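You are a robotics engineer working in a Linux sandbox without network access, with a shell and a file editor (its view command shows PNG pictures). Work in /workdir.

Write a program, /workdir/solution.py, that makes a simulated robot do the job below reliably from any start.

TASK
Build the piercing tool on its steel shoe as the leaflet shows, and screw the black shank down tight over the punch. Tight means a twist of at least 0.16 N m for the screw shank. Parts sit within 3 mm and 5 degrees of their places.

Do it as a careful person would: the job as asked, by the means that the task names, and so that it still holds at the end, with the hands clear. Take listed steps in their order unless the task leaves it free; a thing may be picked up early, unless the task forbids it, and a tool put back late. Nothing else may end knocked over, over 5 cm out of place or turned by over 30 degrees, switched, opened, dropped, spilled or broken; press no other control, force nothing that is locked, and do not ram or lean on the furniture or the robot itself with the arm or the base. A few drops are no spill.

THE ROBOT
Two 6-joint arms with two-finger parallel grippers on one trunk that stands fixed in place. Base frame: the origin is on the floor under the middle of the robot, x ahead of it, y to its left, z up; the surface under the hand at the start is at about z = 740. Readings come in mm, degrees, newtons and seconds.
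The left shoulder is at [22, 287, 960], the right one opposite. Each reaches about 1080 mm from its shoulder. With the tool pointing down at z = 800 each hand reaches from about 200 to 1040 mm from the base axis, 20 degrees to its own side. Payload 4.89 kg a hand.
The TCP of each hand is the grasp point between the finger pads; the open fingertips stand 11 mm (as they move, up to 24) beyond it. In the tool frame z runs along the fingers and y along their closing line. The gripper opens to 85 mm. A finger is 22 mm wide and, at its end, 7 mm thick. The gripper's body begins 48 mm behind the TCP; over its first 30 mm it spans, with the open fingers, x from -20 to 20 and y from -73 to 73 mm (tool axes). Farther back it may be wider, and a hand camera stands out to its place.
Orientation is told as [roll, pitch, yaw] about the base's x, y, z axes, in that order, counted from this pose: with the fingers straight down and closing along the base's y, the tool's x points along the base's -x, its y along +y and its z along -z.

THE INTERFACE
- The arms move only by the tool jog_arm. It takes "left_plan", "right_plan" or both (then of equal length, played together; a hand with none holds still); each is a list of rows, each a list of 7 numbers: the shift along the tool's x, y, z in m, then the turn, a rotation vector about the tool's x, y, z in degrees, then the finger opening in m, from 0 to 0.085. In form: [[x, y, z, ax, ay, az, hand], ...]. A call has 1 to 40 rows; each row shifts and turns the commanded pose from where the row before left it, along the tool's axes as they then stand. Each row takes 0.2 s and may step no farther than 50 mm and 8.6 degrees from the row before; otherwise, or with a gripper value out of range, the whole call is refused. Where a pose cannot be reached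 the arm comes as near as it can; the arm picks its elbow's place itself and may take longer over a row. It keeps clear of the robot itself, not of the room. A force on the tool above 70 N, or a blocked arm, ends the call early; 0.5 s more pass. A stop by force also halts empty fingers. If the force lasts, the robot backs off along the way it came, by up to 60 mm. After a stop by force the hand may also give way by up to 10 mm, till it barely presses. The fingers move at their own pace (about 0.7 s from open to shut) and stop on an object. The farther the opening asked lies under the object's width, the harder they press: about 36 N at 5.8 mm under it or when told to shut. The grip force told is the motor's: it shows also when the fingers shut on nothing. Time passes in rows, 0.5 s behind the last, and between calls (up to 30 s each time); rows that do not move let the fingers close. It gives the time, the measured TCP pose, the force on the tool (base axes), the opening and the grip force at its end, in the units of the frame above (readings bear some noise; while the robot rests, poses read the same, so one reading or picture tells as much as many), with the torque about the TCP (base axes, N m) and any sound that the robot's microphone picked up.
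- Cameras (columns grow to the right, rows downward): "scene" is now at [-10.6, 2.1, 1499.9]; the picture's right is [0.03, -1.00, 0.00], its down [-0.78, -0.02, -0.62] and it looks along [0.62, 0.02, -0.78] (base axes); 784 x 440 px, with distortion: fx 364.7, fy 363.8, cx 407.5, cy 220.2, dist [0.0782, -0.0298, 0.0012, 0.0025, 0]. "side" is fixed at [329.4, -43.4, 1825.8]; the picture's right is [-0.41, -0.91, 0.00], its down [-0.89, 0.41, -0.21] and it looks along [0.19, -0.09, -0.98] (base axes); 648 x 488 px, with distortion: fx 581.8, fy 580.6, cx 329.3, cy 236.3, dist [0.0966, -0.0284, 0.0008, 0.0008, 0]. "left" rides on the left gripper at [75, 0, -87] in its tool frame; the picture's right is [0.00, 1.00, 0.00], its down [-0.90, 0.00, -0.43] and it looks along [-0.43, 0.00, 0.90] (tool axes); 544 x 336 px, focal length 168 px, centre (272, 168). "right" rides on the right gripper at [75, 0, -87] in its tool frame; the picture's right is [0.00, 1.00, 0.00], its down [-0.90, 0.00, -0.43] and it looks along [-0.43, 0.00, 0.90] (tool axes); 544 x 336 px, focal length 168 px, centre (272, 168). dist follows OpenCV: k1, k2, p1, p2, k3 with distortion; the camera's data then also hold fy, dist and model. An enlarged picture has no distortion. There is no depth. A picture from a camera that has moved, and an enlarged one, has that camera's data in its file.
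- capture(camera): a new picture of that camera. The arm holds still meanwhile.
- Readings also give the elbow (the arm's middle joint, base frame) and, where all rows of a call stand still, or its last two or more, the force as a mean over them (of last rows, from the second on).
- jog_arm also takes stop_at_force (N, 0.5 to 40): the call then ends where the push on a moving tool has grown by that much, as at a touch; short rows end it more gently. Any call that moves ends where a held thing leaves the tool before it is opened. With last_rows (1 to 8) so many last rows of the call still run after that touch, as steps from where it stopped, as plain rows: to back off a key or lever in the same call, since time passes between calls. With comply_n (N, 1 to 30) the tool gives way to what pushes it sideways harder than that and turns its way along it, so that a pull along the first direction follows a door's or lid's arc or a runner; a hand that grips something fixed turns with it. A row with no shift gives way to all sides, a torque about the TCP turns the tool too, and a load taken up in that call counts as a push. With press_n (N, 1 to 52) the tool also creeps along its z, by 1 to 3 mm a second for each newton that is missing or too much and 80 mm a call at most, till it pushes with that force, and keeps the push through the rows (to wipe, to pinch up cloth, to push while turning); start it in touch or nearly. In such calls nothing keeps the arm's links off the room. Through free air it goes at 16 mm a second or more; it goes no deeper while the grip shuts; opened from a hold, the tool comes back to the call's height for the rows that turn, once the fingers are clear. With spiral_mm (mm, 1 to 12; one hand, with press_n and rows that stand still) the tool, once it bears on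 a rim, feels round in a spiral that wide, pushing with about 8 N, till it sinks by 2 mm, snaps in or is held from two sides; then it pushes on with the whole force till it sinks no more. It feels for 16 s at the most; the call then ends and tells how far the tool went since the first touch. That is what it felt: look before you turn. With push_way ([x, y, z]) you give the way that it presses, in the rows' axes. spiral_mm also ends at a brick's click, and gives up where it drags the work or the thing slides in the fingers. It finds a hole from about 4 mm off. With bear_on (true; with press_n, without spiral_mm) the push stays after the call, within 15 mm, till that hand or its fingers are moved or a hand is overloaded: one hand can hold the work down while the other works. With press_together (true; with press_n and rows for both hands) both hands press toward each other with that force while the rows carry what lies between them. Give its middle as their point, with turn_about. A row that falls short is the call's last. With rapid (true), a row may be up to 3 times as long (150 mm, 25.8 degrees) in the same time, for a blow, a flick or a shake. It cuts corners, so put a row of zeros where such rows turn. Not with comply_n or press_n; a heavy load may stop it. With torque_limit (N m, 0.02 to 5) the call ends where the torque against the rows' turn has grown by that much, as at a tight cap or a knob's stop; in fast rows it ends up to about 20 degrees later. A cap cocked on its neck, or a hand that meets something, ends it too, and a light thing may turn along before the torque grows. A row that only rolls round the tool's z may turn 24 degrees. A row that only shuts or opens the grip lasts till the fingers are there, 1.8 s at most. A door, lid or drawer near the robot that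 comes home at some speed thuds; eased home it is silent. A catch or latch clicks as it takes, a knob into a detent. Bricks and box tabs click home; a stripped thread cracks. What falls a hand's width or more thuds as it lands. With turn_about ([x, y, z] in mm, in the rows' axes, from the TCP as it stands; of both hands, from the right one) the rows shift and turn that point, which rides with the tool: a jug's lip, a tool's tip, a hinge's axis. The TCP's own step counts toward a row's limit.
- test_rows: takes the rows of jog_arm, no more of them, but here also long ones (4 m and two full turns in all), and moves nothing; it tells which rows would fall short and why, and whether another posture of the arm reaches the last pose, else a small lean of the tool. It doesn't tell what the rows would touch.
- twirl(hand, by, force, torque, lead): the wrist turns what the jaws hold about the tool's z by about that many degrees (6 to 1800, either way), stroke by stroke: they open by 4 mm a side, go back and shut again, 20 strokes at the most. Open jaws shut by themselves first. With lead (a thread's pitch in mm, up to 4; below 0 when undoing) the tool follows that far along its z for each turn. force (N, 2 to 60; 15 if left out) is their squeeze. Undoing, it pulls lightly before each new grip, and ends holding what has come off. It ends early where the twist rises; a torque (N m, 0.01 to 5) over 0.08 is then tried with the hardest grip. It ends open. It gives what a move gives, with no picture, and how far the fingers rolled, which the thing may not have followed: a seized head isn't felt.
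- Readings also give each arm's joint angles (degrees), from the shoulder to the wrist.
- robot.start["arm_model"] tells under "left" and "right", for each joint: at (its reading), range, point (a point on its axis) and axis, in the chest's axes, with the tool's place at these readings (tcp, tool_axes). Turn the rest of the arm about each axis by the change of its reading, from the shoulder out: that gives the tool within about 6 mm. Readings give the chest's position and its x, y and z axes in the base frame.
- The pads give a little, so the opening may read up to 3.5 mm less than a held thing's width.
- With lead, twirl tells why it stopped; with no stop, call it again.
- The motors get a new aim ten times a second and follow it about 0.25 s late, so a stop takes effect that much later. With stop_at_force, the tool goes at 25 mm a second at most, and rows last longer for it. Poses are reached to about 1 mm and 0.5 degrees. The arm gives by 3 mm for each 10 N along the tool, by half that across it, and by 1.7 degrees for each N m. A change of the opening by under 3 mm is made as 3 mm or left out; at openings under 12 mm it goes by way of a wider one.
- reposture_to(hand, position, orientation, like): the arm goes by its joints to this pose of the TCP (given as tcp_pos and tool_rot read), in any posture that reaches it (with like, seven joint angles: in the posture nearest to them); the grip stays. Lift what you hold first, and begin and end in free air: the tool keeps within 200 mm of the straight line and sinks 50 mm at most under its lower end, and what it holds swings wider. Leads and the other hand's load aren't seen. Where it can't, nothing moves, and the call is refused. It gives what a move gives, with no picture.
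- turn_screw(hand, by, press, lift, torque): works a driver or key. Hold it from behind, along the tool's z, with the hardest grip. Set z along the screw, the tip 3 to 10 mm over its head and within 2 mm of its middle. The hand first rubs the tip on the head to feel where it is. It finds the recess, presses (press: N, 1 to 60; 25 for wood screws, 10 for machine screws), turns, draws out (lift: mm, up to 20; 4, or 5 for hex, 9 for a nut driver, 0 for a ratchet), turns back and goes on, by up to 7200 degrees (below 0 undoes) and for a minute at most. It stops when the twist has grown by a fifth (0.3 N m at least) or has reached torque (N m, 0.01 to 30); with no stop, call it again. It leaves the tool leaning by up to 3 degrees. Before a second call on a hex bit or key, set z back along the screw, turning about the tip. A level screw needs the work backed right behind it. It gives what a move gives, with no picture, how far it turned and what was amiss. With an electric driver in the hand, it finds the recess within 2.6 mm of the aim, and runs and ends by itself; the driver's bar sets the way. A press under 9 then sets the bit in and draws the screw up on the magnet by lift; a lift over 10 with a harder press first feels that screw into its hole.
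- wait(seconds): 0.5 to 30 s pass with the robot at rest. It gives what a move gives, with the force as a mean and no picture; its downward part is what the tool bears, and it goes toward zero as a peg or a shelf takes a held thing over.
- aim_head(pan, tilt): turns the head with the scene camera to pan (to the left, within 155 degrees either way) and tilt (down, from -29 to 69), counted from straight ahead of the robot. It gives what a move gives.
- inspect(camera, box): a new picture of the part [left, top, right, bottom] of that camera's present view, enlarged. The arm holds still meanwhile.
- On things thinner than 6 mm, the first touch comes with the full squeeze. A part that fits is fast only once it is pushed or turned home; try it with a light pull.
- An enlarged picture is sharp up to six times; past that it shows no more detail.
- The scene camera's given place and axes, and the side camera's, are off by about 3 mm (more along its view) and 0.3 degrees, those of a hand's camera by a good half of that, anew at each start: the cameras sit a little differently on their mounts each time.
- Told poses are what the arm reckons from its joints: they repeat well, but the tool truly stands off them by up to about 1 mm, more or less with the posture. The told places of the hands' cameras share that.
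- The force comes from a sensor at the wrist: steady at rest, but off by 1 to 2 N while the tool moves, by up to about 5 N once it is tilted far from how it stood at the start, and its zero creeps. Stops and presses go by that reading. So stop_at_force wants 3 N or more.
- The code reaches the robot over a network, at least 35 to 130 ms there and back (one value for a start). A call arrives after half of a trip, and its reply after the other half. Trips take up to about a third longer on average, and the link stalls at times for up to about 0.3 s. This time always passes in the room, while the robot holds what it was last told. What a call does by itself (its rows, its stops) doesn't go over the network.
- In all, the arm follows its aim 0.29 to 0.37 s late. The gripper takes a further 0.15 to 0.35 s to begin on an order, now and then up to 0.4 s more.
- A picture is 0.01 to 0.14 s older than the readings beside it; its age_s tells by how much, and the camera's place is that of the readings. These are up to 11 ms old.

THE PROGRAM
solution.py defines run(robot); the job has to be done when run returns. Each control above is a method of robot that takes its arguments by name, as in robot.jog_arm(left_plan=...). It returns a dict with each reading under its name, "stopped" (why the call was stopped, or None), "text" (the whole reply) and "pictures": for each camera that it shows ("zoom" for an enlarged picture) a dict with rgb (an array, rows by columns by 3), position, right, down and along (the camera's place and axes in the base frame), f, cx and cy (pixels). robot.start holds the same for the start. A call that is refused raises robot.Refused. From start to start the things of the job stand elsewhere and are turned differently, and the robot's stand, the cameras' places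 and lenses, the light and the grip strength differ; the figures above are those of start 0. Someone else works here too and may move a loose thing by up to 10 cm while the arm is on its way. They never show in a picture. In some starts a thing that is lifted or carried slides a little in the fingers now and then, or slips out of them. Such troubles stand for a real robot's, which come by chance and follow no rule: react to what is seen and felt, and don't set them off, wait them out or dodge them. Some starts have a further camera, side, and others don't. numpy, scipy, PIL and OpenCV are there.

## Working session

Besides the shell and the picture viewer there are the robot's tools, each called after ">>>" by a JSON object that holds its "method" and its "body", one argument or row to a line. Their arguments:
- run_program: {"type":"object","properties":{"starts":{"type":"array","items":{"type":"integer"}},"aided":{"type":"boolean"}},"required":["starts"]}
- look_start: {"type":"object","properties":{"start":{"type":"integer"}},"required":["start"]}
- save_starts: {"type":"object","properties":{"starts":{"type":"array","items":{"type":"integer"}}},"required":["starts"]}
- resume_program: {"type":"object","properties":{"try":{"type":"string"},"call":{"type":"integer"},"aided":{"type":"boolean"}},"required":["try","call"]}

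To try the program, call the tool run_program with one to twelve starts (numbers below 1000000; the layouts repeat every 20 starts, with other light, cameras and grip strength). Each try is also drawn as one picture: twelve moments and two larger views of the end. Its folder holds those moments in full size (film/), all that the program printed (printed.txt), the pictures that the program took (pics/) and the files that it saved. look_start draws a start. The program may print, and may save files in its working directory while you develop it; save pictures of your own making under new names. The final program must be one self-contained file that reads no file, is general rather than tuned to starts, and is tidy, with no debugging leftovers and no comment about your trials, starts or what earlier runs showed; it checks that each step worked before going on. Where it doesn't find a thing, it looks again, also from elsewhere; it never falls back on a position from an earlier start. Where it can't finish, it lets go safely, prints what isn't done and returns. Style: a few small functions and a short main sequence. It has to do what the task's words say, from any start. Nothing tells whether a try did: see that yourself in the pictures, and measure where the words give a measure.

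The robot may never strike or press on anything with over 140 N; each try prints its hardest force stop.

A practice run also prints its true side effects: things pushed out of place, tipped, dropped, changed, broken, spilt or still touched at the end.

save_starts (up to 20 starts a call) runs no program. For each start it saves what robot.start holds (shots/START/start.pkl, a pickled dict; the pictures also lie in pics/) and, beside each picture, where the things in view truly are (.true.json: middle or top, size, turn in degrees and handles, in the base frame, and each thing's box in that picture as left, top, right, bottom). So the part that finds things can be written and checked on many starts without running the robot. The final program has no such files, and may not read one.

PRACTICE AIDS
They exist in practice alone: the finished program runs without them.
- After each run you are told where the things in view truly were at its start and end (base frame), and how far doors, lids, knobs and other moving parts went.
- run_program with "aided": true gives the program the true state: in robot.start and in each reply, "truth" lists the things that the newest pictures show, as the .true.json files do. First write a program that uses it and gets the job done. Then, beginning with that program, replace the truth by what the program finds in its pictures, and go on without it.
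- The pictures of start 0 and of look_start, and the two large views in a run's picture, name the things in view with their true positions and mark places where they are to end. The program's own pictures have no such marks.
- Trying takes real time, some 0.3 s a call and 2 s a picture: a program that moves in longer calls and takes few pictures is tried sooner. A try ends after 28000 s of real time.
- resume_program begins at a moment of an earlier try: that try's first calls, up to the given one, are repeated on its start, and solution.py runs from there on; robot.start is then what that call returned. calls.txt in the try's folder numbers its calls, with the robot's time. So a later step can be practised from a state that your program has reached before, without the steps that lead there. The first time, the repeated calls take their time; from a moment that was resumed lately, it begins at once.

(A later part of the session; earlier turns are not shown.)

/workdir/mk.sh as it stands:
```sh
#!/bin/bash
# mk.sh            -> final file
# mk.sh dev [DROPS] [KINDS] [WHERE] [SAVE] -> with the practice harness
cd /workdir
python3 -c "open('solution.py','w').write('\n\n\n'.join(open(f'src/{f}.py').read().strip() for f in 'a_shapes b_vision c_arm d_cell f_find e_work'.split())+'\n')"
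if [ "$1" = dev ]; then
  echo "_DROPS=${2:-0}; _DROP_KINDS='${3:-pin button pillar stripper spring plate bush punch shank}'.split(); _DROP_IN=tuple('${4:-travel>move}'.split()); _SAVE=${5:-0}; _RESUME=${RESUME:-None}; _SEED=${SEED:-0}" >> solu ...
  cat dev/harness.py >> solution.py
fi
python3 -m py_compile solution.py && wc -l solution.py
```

>>> {"method": "run_program", "body": {
  "starts": [0],
  "aided": true
}}

```text
start 0: the program ran to its end; ended at 282 s after 135 calls; force stops 0; side effects: none; picture: runs/029_start0/film.png
truly, at the start (base frame, mm): die button middle [465.0, -86.0, 752.0], turned -80.0 degrees; stop pin middle [741.0, 13.0, 775.0], turned -83.0 degrees; stripper plate middle [507.0, 335.0, 746.0], turned -97.0 degrees; guide pillar middle [726.0, 138.0, 802.0], turned -83.0 degrees; die spring middle [602.0, 197.0, 756.0], turned -112.0 degrees; guide bush middle [400.0, -35.0, 751.0], turned 1.0 degrees; guide pillar middle [731.0, 96.0, 802.0], turned -83.0 degrees; die spring middle [518.0, 84.0, 756.0], turned 59.0 degrees; guide bush middle [658.0, -228.0, 751.0], turned 11.0 degrees; punch plate middle [513.0, -390.0, 751.0], turned -51.0 degrees; piercing punch middle [736.0, 54.0, 783.0], turned -83.0 degrees; screw shank middle [711.0, -82.0, 757.0], turned -90.0 degrees; barrel nut middle [625.0, -535.0, 768.0], turned -90.0 degrees; stripper spring middle [535.0, -545.0, 752.0], turned -90.0 degrees; pillar block middle [733.0, 75.0, 755.0], turned -83.0 degrees; leaflet middle [895.0, -90.0, 873.0], turned -91.0 degrees
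truly, at the end (base frame, mm): die button middle [410.0, -180.0, 752.0], turned -167.0 degrees; stop pin middle [741.0, 13.0, 775.0], turned -83.0 degrees; stripper plate middle [441.0, 210.0, 746.0], turned -90.0 degrees; guide pillar middle [726.0, 138.0, 802.0], turned -83.0 degrees; die spring middle [602.0, 197.0, 756.0], turned -112.0 degrees; guide bush middle [400.0, -35.0, 751.0], turned 1.0 degrees; guide pillar middle [731.0, 96.0, 802.0], turned -83.0 degrees; die spring middle [561.0, -270.0, 756.0], turned -28.0 degrees; guide bush middle [658.0, -228.0, 751.0], turned 11.0 degrees; punch plate middle [513.0, -390.0, 751.0], turned -51.0 degrees; piercing punch middle [736.0, 54.0, 783.0], turned -83.0 degrees; screw shank middle [711.0, -82.0, 757.0], turned -90.0 degrees; die shoe middle [585.0, -75.0, 753.0], turned -90.0 degrees; barrel nut middle [625.0, -535.0, 768.0], turned -90.0 degrees; stripper spring middle [535.0, -545.0, 752.0], turned -90.0 degrees; punch collar middle [535.0, -615.0, 747.0], turned -90.0 degrees
```

```bash
cd /workdir; ./mk.sh; cmp solution.py dev/final_b.py && echo restored; python3 - <<'E'
import cv2,numpy as np
ims=[]
for w in ('under','top'):
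  for k in ('button','stripper','spring'):
    i=cv2.imread(f'runs/029_start0/{w}_{k}.png'); s=min(500/i.shape[1],400/i.shape[0]); i=cv2.resize(i,None,fx=s,fy=s)[:400,:500]
    i=(255*(i/255.)**.6).astype(np.uint8)
    ims.append(cv2.copyMakeBorder(i,0,400-i.shape[0],0,500-i.shape[1],0))
cv2.imwrite('/tmp/m.png',np.vstack([np.hstack(ims[:3]),np.hstack(ims[3:])]))
E
```

```text
1276 solution.py
restored
```

View /tmp/m.png

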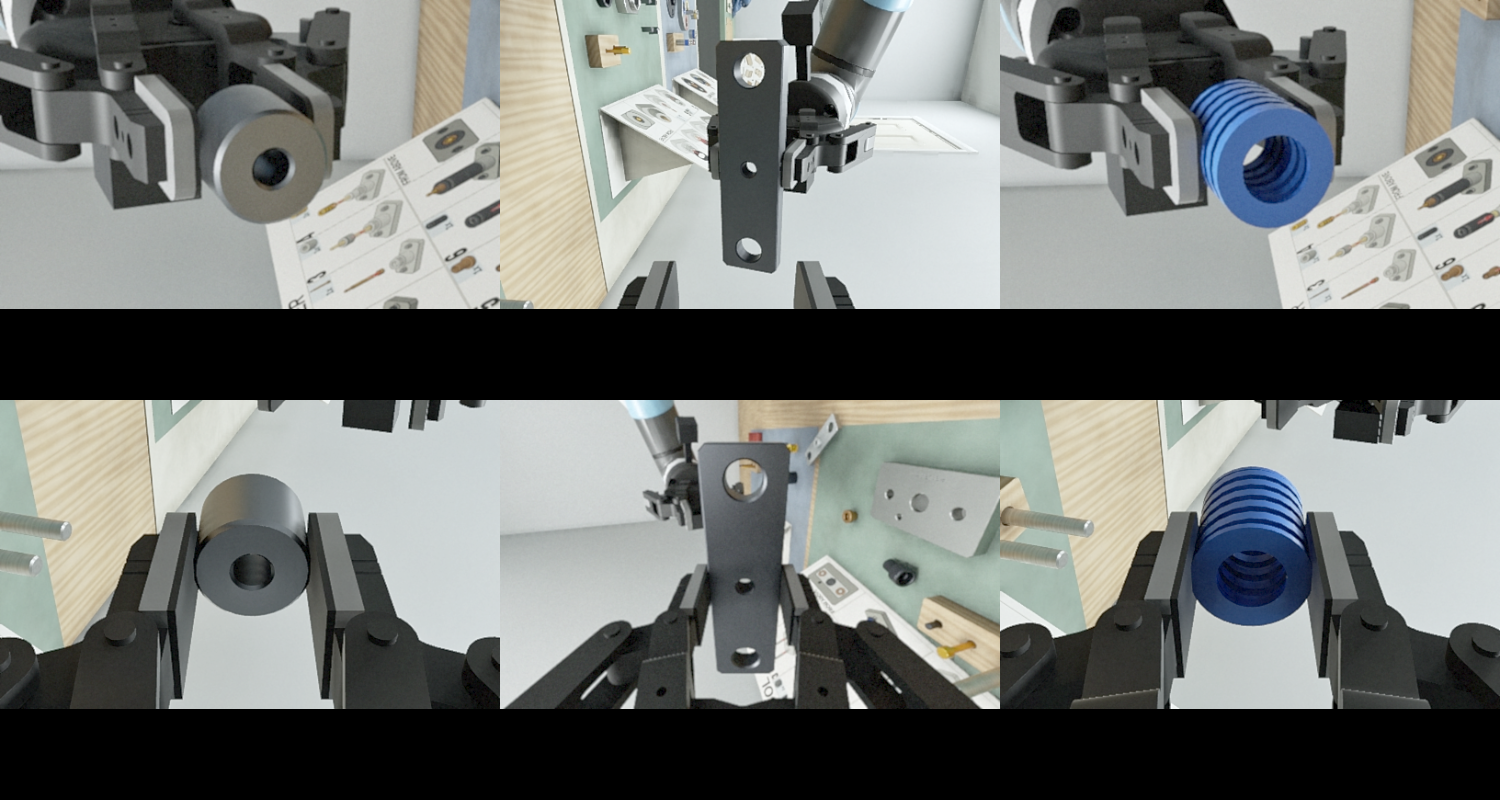

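>>> {"method": "run_program", "body": {
  "starts": [129,130,131,132,133,134,136,137,138,139]
}}

```text
start 129: the program ran to its end; ended at 666 s after 360 calls; force stops 0; side effects: none; picture: runs/030_start129/film.png
truly, at the start (base frame, mm): die button middle [686.0, -2.0, 752.0], turned -165.0 degrees; stop pin middle [707.0, 120.0, 775.0], turned -68.0 degrees; stripper plate middle [432.0, 144.0, 746.0], turned -66.0 degrees; guide pillar middle [659.0, 237.0, 802.0], turned -68.0 degrees; die spring middle [574.0, 66.0, 756.0], turned 75.0 degrees; guide bush middle [464.0, -366.0, 751.0], turned 46.0 degrees; guide pillar middle [675.0, 198.0, 802.0], turned -68.0 degrees; die spring middle [468.0, -18.0, 756.0], turned 15.0 degrees; guide bush middle [672.0, -176.0, 751.0], turned 98.0 degrees; punch plate middle [605.0, -275.0, 751.0], turned 95.0 degrees; piercing punch middle [691.0, 159.0, 783.0], turned -68.0 degrees; screw shank middle [459.0, -85.0, 757.0], turned -3.0 degrees; pillar block middle [683.0, 179.0, 755.0], turned -68.0 degrees; leaflet middle [878.0, -116.0, 873.0], turned -95.0 degrees; die shoe middle [585.0, -75.0, 753.0], turned -90.0 degrees; barrel nut middle [625.0, -535.0, 768.0], turned -90.0 degrees
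truly, at the end (base frame, mm): die button middle [585.0, -75.0, 767.0], turned -163.0 degrees; stop pin middle [616.0, -101.0, 766.0], turned -15.0 degrees; stripper plate middle [585.0, -75.0, 785.0], turned 91.0 degrees; guide pillar middle [585.0, -20.0, 801.0], turned -75.0 degrees; die spring middle [585.0, -20.0, 807.0], turned 120.0 degrees; guide bush middle [585.0, -20.0, 835.0], turned 46.0 degrees; guide pillar middle [585.0, -130.0, 802.0], turned -44.0 degrees; die spring middle [585.0, -130.0, 807.0], turned 13.0 degrees; guide bush middle [585.0, -130.0, 835.0], turned 95.0 degrees; punch plate middle [585.0, -75.0, 834.0], turned -91.0 degrees; piercing punch middle [585.0, -75.0, 820.0], turned -75.0 degrees; screw shank middle [585.0, -75.0, 861.0], turned -37.0 degrees; scrap tray middle [530.0, -945.0, 754.0], turned -90.0 degrees; new punch middle [635.0, -921.0, 790.0], turned -90.0 degrees; leaflet middle [714.0, 830.0, 873.0], turned -90.0 degrees; core pin middle [515.0, 639.0, 779.0], turned -90.0 degrees

start 130: the program ran to its end; ended at 636 s after 376 calls; force stops 0; side effects: none; picture: runs/030_start130/film.png
truly, at the start (base frame, mm): die button middle [587.0, 355.0, 752.0], turned -51.0 degrees; stop pin middle [730.0, 207.0, 775.0], turned -88.0 degrees; stripper plate middle [525.0, 158.0, 746.0], turned -179.0 degrees; guide pillar middle [727.0, 333.0, 802.0], turned -88.0 degrees; die spring middle [548.0, 297.0, 756.0], turned 47.0 degrees; guide bush middle [488.0, -20.0, 751.0], turned 47.0 degrees; guide pillar middle [728.0, 291.0, 802.0], turned -88.0 degrees; die spring middle [621.0, 228.0, 756.0], turned 171.0 degrees; guide bush middle [423.0, 64.0, 751.0], turned -125.0 degrees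; punch plate middle [602.0, -287.0, 751.0], turned -118.0 degrees; piercing punch middle [729.0, 249.0, 783.0], turned -88.0 degrees; screw shank middle [706.0, 121.0, 757.0], turned -95.0 degrees; die shoe middle [585.0, 25.0, 753.0], turned -90.0 degrees; barrel nut middle [625.0, -435.0, 768.0], turned -90.0 degrees; stripper spring middle [535.0, -445.0, 752.0], turned -90.0 degrees; leaflet middle [895.0, 25.0, 873.0], turned -89.0 degrees
truly, at the end (base frame, mm): die button middle [585.0, 25.0, 767.0], turned -48.0 degrees; stop pin middle [616.0, -1.0, 766.0], turned -151.0 degrees; stripper plate middle [585.0, 25.0, 785.0], turned -90.0 degrees; guide pillar middle [585.0, 81.0, 802.0], turned -90.0 degrees; die spring middle [585.0, 81.0, 807.0], turned 50.0 degrees; guide bush middle [584.0, -29.0, 835.0], turned 39.0 degrees; guide pillar middle [585.0, -30.0, 802.0], turned -45.0 degrees; die spring middle [585.0, -30.0, 807.0], turned 173.0 degrees; guide bush middle [586.0, 81.0, 835.0], turned -121.0 degrees; punch plate middle [585.0, 26.0, 834.0], turned 89.0 degrees; piercing punch middle [585.0, 26.0, 820.0], turned -92.0 degrees; screw shank middle [585.0, 26.0, 861.0], turned 135.0 degrees; core pin middle [515.0, 739.0, 779.0], turned -90.0 degrees; flanged casing middle [415.0, 930.0, 757.0], turned -90.0 degrees; scrap tray middle [530.0, -845.0, 754.0], turned -90.0 degrees; pin block middle [515.0, 760.0, 753.0], turned -90.0 degrees
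the button has slipped out of the fingers

start 131: the program ran to its end; ended at 616 s after 351 calls; force stops 0; side effects: none; picture: runs/030_start131/film.png
truly, at the start (base frame, mm): die button middle [385.0, 165.0, 752.0], turned 84.0 degrees; stop pin middle [768.0, 213.0, 775.0], turned -83.0 degrees; stripper plate middle [600.0, 465.0, 746.0], turned -67.0 degrees; guide pillar middle [752.0, 338.0, 802.0], turned -83.0 degrees; die spring middle [482.0, 143.0, 756.0], turned 163.0 degrees; guide bush middle [442.0, -6.0, 751.0], turned 31.0 degrees; guide pillar middle [757.0, 296.0, 802.0], turned -83.0 degrees; die spring middle [562.0, 282.0, 756.0], turned 128.0 degrees; guide bush middle [627.0, -68.0, 751.0], turned -68.0 degrees; punch plate middle [730.0, -155.0, 751.0], turned -103.0 degrees; piercing punch middle [763.0, 254.0, 783.0], turned -83.0 degrees; screw shank middle [663.0, 209.0, 757.0], turned -71.0 degrees; pillar block middle [760.0, 275.0, 755.0], turned -83.0 degrees; die shoe middle [635.0, 75.0, 753.0], turned -90.0 degrees; barrel nut middle [675.0, -385.0, 768.0], turned -90.0 degrees; leaflet middle [923.0, 92.0, 873.0], turned -87.0 degrees
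truly, at the end (base frame, mm): die button middle [635.0, 75.0, 767.0], turned 81.0 degrees; stop pin middle [666.0, 49.0, 766.0], turned -14.0 degrees; stripper plate middle [635.0, 75.0, 785.0], turned -89.0 degrees; guide pillar middle [635.0, 130.0, 801.0], turned -90.0 degrees; die spring middle [635.0, 20.0, 807.0], turned 165.0 degrees; guide bush middle [635.0, 130.0, 835.0], turned 34.0 degrees; guide pillar middle [635.0, 20.0, 801.0], turned -45.0 degrees; die spring middle [635.0, 130.0, 807.0], turned 130.0 degrees; guide bush middle [635.0, 20.0, 835.0], turned -110.0 degrees; punch plate middle [635.0, 75.0, 834.0], turned 90.0 degrees; piercing punch middle [635.0, 75.0, 820.0], turned -90.0 degrees; screw shank middle [635.0, 75.0, 861.0], turned 36.0 degrees; core pin middle [565.0, 789.0, 779.0], turned -90.0 degrees; pin block middle [565.0, 810.0, 753.0], turned -90.0 degrees; scrap tray middle [580.0, -795.0, 754.0], turned -90.0 degrees; chipped punch middle [685.0, -819.0, 790.0], turned -90.0 degrees

start 132: the program ran to its end; ended at 716 s after 395 calls; force stops 0; side effects: none; picture: runs/030_start132/film.png
truly, at the start (base frame, mm): die button middle [663.0, 248.0, 752.0], turned 172.0 degrees; stop pin middle [754.0, 259.0, 775.0], turned -121.0 degrees; stripper plate middle [791.0, 129.0, 746.0], turned 76.0 degrees; guide pillar middle [819.0, 367.0, 802.0], turned -121.0 degrees; die spring middle [573.0, 185.0, 756.0], turned 140.0 degrees; guide bush middle [624.0, -75.0, 751.0], turned 134.0 degrees; guide pillar middle [798.0, 331.0, 802.0], turned -121.0 degrees; die spring middle [495.0, 110.0, 756.0], turned 20.0 degrees; guide bush middle [778.0, -4.0, 751.0], turned 110.0 degrees; punch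 plate middle [701.0, -220.0, 751.0], turned 4.0 degrees; piercing punch middle [776.0, 295.0, 783.0], turned -121.0 degrees; screw shank middle [813.0, -102.0, 757.0], turned -112.0 degrees; die shoe middle [685.0, 75.0, 753.0], turned -90.0 degrees; stripper spring middle [635.0, -395.0, 752.0], turned -90.0 degrees; barrel nut middle [725.0, -385.0, 768.0], turned -90.0 degrees; pillar block middle [787.0, 313.0, 755.0], turned -121.0 degrees
truly, at the end (base frame, mm): die button middle [685.0, 75.0, 767.0], turned 171.0 degrees; stop pin middle [716.0, 49.0, 766.0], turned -166.0 degrees; stripper plate middle [685.0, 75.0, 785.0], turned -89.0 degrees; guide pillar middle [685.0, 130.0, 801.0], turned -120.0 degrees; die spring middle [685.0, 20.0, 807.0], turned 141.0 degrees; guide bush middle [685.0, 130.0, 835.0], turned 138.0 degrees; guide pillar middle [685.0, 20.0, 802.0], turned -135.0 degrees; die spring middle [685.0, 130.0, 807.0], turned 20.0 degrees; guide bush middle [685.0, 20.0, 835.0], turned 93.0 degrees; punch plate middle [685.0, 75.0, 834.0], turned 90.0 degrees; piercing punch middle [685.0, 75.0, 820.0], turned -120.0 degrees; screw shank middle [685.0, 75.0, 861.0], turned -43.0 degrees; clamp ring middle [515.0, 855.0, 748.0], turned -70.0 degrees; core pin middle [615.0, 789.0, 779.0], turned -90.0 degrees; pin block middle [615.0, 810.0, 753.0], turned -90.0 degrees; scrap tray middle [630.0, -795.0, 754.0], turned -90.0 degrees
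the plate has slipped out of the fingers

start 133: the program ran to its end; ended at 722 s after 403 calls; force stops 0; side effects: none; picture: runs/030_start133/film.png
truly, at the start (base frame, mm): die button middle [598.0, 130.0, 752.0], turned 166.0 degrees; stop pin middle [837.0, 52.0, 775.0], turned -91.0 degrees; stripper plate middle [604.0, 257.0, 746.0], turned 64.0 degrees; guide pillar middle [840.0, 178.0, 802.0], turned -91.0 degrees; die spring middle [789.0, -175.0, 756.0], turned 160.0 degrees; guide bush middle [818.0, -55.0, 751.0], turned 121.0 degrees; guide pillar middle [839.0, 136.0, 802.0], turned -91.0 degrees; die spring middle [701.0, 87.0, 756.0], turned 129.0 degrees; guide bush middle [542.0, -321.0, 751.0], turned -5.0 degrees; punch plate middle [793.0, -304.0, 751.0], turned 58.0 degrees; piercing punch middle [838.0, 94.0, 783.0], turned -91.0 degrees; screw shank middle [498.0, -245.0, 757.0], turned 135.0 degrees; die shoe middle [685.0, -75.0, 753.0], turned -90.0 degrees
truly, at the end (base frame, mm): die button middle [685.0, -75.0, 767.0], turned 165.0 degrees; stop pin middle [716.0, -101.0, 766.0], turned -13.0 degrees; stripper plate middle [685.0, -75.0, 785.0], turned 91.0 degrees; guide pillar middle [685.0, -20.0, 802.0], turned -90.0 degrees; die spring middle [685.0, -130.0, 807.0], turned 156.0 degrees; guide bush middle [685.0, -130.0, 836.0], turned 129.0 degrees; guide pillar middle [685.0, -130.0, 802.0], turned -130.0 degrees; die spring middle [685.0, -20.0, 807.0], turned -168.0 degrees; guide bush middle [685.0, -20.0, 835.0], turned 0.0 degrees; punch plate middle [685.0, -75.0, 834.0], turned 89.0 degrees; piercing punch middle [685.0, -75.0, 820.0], turned -98.0 degrees; screw shank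 middle [685.0, -75.0, 861.0], turned -46.0 degrees; flanged casing middle [515.0, 830.0, 757.0], turned -90.0 degrees; clamp ring middle [515.0, 705.0, 748.0], turned -70.0 degrees; scrap tray middle [630.0, -945.0, 754.0], turned -90.0 degrees; core pin middle [615.0, 639.0, 779.0], turned -90.0 degrees
the arm is stopped on its way (stopped in row 7 (right hand): the held thing left the tool; the commanded pose is now the measured one)

start 134: the program ran to its end; ended at 721 s after 383 calls; force stops 0; side effects: none; picture: runs/030_start134/film.png
truly, at the start (base frame, mm): die button middle [626.0, 237.0, 752.0], turned -60.0 degrees; stop pin middle [653.0, 31.0, 775.0], turned -106.0 degrees; stripper plate middle [493.0, 147.0, 746.0], turned 128.0 degrees; guide pillar middle [687.0, 152.0, 802.0], turned -106.0 degrees; die spring middle [715.0, 312.0, 756.0], turned 168.0 degrees; guide bush middle [785.0, 25.0, 751.0], turned -50.0 degrees; guide pillar middle [675.0, 111.0, 802.0], turned -106.0 degrees; die spring middle [553.0, -75.0, 756.0], turned 2.0 degrees; guide bush middle [492.0, -426.0, 751.0], turned 149.0 degrees; punch plate middle [648.0, -343.0, 751.0], turned 57.0 degrees; piercing punch middle [664.0, 71.0, 783.0], turned -106.0 degrees; screw shank middle [770.0, -382.0, 757.0], turned 143.0 degrees; pillar block middle [670.0, 91.0, 755.0], turned -106.0 degrees; die shoe middle [635.0, -125.0, 753.0], turned -90.0 degrees; barrel nut middle [675.0, -585.0, 768.0], turned -90.0 degrees; stripper spring middle [585.0, -595.0, 752.0], turned -90.0 degrees
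truly, at the end (base frame, mm): die button middle [635.0, -125.0, 767.0], turned -60.0 degrees; stop pin middle [666.0, -151.0, 766.0], turned -150.0 degrees; stripper plate middle [635.0, -125.0, 785.0], turned -89.0 degrees; guide pillar middle [635.0, -70.0, 802.0], turned -99.0 degrees; die spring middle [635.0, -69.0, 807.0], turned 171.0 degrees; guide bush middle [636.0, -180.0, 835.0], turned -83.0 degrees; guide pillar middle [636.0, -180.0, 802.0], turned -132.0 degrees; die spring middle [635.0, -180.0, 807.0], turned 1.0 degrees; guide bush middle [634.0, -70.0, 835.0], turned 146.0 degrees; punch plate middle [635.0, -125.0, 834.0], turned 91.0 degrees; piercing punch middle [635.0, -125.0, 820.0], turned -107.0 degrees; screw shank middle [635.0, -125.0, 861.0], turned -44.0 degrees; clamp ring middle [465.0, 655.0, 748.0], turned -70.0 degrees; scrap tray middle [580.0, -995.0, 754.0], turned -90.0 degrees; new punch middle [685.0, -971.0, 790.0], turned -90.0 degrees; punch collar middle [585.0, -665.0, 747.0], turned -90.0 degrees
the pillar has slipped out of the fingers

start 136: the program ran to its end; ended at 599 s after 331 calls; force stops 0; side effects: none; picture: runs/030_start136/film.png
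truly, at the start (base frame, mm): die button middle [542.0, 201.0, 752.0], turned -141.0 degrees; stop pin middle [756.0, 201.0, 775.0], turned -107.0 degrees; stripper plate middle [375.0, 136.0, 746.0], turned -115.0 degrees; guide pillar middle [792.0, 322.0, 802.0], turned -107.0 degrees; die spring middle [757.0, 125.0, 756.0], turned 155.0 degrees; guide bush middle [622.0, 220.0, 751.0], turned 36.0 degrees; guide pillar middle [780.0, 282.0, 802.0], turned -107.0 degrees; die spring middle [749.0, 57.0, 756.0], turned -61.0 degrees; guide bush middle [651.0, -243.0, 751.0], turned -130.0 degrees; punch plate middle [772.0, -224.0, 751.0], turned 100.0 degrees; piercing punch middle [768.0, 241.0, 783.0], turned -107.0 degrees; screw shank middle [540.0, -149.0, 757.0], turned 94.0 degrees; die shoe middle [635.0, 25.0, 753.0], turned -90.0 degrees; barrel nut middle [675.0, -435.0, 768.0], turned -90.0 degrees; stripper spring middle [585.0, -445.0, 752.0], turned -90.0 degrees; leaflet middle [939.0, 25.0, 873.0], turned -90.0 degrees
truly, at the end (base frame, mm): die button middle [635.0, 25.0, 767.0], turned -141.0 degrees; stop pin middle [666.0, -1.0, 766.0], turned -150.0 degrees; stripper plate middle [635.0, 25.0, 785.0], turned 91.0 degrees; guide pillar middle [635.0, 80.0, 802.0], turned -106.0 degrees; die spring middle [635.0, 80.0, 807.0], turned 128.0 degrees; guide bush middle [635.0, 80.0, 835.0], turned 33.0 degrees; guide pillar middle [635.0, -30.0, 802.0], turned -136.0 degrees; die spring middle [635.0, -31.0, 807.0], turned -87.0 degrees; guide bush middle [635.0, -30.0, 836.0], turned -130.0 degrees; punch plate middle [635.0, 25.0, 834.0], turned 90.0 degrees; piercing punch middle [635.0, 24.0, 820.0], turned -106.0 degrees; screw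 shank middle [635.0, 25.0, 861.0], turned 44.0 degrees; core pin middle [565.0, 739.0, 779.0], turned -90.0 degrees; clamp ring middle [465.0, 805.0, 748.0], turned -70.0 degrees; scrap tray middle [580.0, -845.0, 754.0], turned -90.0 degrees; pin block middle [565.0, 760.0, 753.0], turned -90.0 degrees

start 137: the program ran to its end; ended at 614 s after 352 calls; force stops 0; side effects: none; picture: runs/030_start137/film.png
truly, at the start (base frame, mm): die button middle [551.0, 99.0, 752.0], turned -104.0 degrees; stop pin middle [738.0, 34.0, 775.0], turned -81.0 degrees; stripper plate middle [314.0, 52.0, 746.0], turned -81.0 degrees; guide pillar middle [719.0, 159.0, 802.0], turned -81.0 degrees; die spring middle [418.0, -95.0, 756.0], turned 27.0 degrees; guide bush middle [383.0, -12.0, 751.0], turned 54.0 degrees; guide pillar middle [725.0, 117.0, 802.0], turned -81.0 degrees; die spring middle [518.0, 30.0, 756.0], turned -132.0 degrees; guide bush middle [702.0, -178.0, 751.0], turned 19.0 degrees; punch plate middle [613.0, -285.0, 751.0], turned 8.0 degrees; piercing punch middle [732.0, 76.0, 783.0], turned -81.0 degrees; screw shank middle [725.0, -64.0, 757.0], turned 174.0 degrees; pillar block middle [729.0, 96.0, 755.0], turned -81.0 degrees; die shoe middle [585.0, -125.0, 753.0], turned -90.0 degrees
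truly, at the end (base frame, mm): die button middle [585.0, -125.0, 767.0], turned -103.0 degrees; stop pin middle [616.0, -151.0, 766.0], turned -15.0 degrees; stripper plate middle [585.0, -125.0, 785.0], turned -89.0 degrees; guide pillar middle [585.0, -70.0, 802.0], turned -70.0 degrees; die spring middle [585.0, -180.0, 807.0], turned 30.0 degrees; guide bush middle [585.0, -70.0, 835.0], turned 74.0 degrees; guide pillar middle [585.0, -180.0, 802.0], turned -56.0 degrees; die spring middle [585.0, -70.0, 807.0], turned -130.0 degrees; guide bush middle [585.0, -181.0, 835.0], turned -4.0 degrees; punch plate middle [585.0, -126.0, 834.0], turned -90.0 degrees; piercing punch middle [585.0, -125.0, 820.0], turned -73.0 degrees; screw shank middle [585.0, -126.0, 861.0], turned -127.0 degrees; leaflet middle [714.0, 780.0, 873.0], turned -90.0 degrees; new punch middle [635.0, -971.0, 790.0], turned -90.0 degrees; scrap tray middle [530.0, -995.0, 754.0], turned -90.0 degrees; clamp ring middle [415.0, 655.0, 748.0], turned -70.0 degrees

start 138: the program ran to its end; ended at 665 s after 361 calls; force stops 0; side effects: none; picture: runs/030_start138/film.png
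truly, at the start (base frame, mm): die button middle [595.0, -208.0, 752.0], turned -161.0 degrees; stop pin middle [743.0, 149.0, 775.0], turned -84.0 degrees; stripper plate middle [491.0, 67.0, 746.0], turned -146.0 degrees; guide pillar middle [729.0, 274.0, 802.0], turned -84.0 degrees; die spring middle [608.0, 286.0, 756.0], turned -47.0 degrees; guide bush middle [730.0, -286.0, 751.0], turned 98.0 degrees; guide pillar middle [734.0, 232.0, 802.0], turned -84.0 degrees; die spring middle [597.0, -43.0, 756.0], turned -165.0 degrees; guide bush middle [804.0, -267.0, 751.0], turned -64.0 degrees; punch plate middle [782.0, -126.0, 751.0], turned 91.0 degrees; piercing punch middle [738.0, 190.0, 783.0], turned -84.0 degrees; screw shank middle [665.0, -193.0, 757.0], turned -5.0 degrees; pillar block middle [736.0, 211.0, 755.0], turned -84.0 degrees; die shoe middle [685.0, -25.0, 753.0], turned -90.0 degrees; stripper spring middle [635.0, -495.0, 752.0], turned -90.0 degrees; barrel nut middle [725.0, -485.0, 768.0], turned -90.0 degrees
truly, at the end (base frame, mm): die button middle [685.0, -25.0, 767.0], turned -163.0 degrees; stop pin middle [716.0, -51.0, 766.0], turned -150.0 degrees; stripper plate middle [685.0, -25.0, 785.0], turned 91.0 degrees; guide pillar middle [685.0, 30.0, 802.0], turned -91.0 degrees; die spring middle [685.0, 30.0, 807.0], turned -43.0 degrees; guide bush middle [686.0, -80.0, 835.0], turned 91.0 degrees; guide pillar middle [686.0, -80.0, 802.0], turned -45.0 degrees; die spring middle [685.0, -80.0, 807.0], turned -164.0 degrees; guide bush middle [684.0, 30.0, 835.0], turned -63.0 degrees; punch plate middle [685.0, -25.0, 834.0], turned 91.0 degrees; piercing punch middle [685.0, -25.0, 820.0], turned -90.0 degrees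; screw shank middle [685.0, -25.0, 861.0], turned -141.0 degrees; clamp ring middle [515.0, 755.0, 748.0], turned -70.0 degrees; core pin middle [615.0, 689.0, 779.0], turned -90.0 degrees; scrap tray middle [630.0, -895.0, 754.0], turned -90.0 degrees; pin block middle [615.0, 710.0, 753.0], turned -90.0 degrees

start 139: the program ran to its end; ended at 793 s after 466 calls; force stops 0; side effects: none; picture: runs/030_start139/film.png
truly, at the start (base frame, mm): die button middle [699.0, -283.0, 752.0], turned -168.0 degrees; stop pin middle [784.0, 0.0, 775.0], turned -94.0 degrees; stripper plate middle [657.0, 171.0, 746.0], turned 124.0 degrees; guide pillar middle [793.0, 125.0, 802.0], turned -94.0 degrees; die spring middle [439.0, -128.0, 756.0], turned -152.0 degrees; guide bush middle [478.0, -45.0, 751.0], turned 7.0 degrees; guide pillar middle [790.0, 83.0, 802.0], turned -94.0 degrees; die spring middle [450.0, 129.0, 756.0], turned -62.0 degrees; guide bush middle [485.0, -182.0, 751.0], turned 98.0 degrees; punch plate middle [749.0, -395.0, 751.0], turned 43.0 degrees; piercing punch middle [787.0, 42.0, 783.0], turned -94.0 degrees; screw shank middle [751.0, -84.0, 757.0], turned -12.0 degrees; barrel nut middle [675.0, -585.0, 768.0], turned -90.0 degrees; die shoe middle [635.0, -125.0, 753.0], turned -90.0 degrees; stripper spring middle [585.0, -595.0, 752.0], turned -90.0 degrees; pillar block middle [789.0, 62.0, 755.0], turned -94.0 degrees
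truly, at the end (base frame, mm): die button middle [635.0, -125.0, 767.0], turned -179.0 degrees; stop pin middle [666.0, -151.0, 766.0], turned -149.0 degrees; stripper plate middle [635.0, -125.0, 785.0], turned -89.0 degrees; guide pillar middle [635.0, -70.0, 802.0], turned -90.0 degrees; die spring middle [635.0, -180.0, 807.0], turned -157.0 degrees; guide bush middle [634.0, -70.0, 835.0], turned 4.0 degrees; guide pillar middle [635.0, -180.0, 802.0], turned -135.0 degrees; die spring middle [635.0, -70.0, 807.0], turned -62.0 degrees; guide bush middle [636.0, -180.0, 835.0], turned 98.0 degrees; punch plate middle [635.0, -125.0, 834.0], turned 90.0 degrees; piercing punch middle [635.0, -125.0, 820.0], turned -120.0 degrees; screw shank middle [635.0, -125.0, 861.0], turned -26.0 degrees; clamp ring middle [465.0, 655.0, 748.0], turned -70.0 degrees; scrap tray middle [580.0, -995.0, 754.0], turned -90.0 degrees; new punch middle [685.0, -971.0, 790.0], turned -90.0 degrees; punch collar middle [585.0, -665.0, 747.0], turned -90.0 degrees
the button is not where it was seen
the plate has slipped out of the fingers
```

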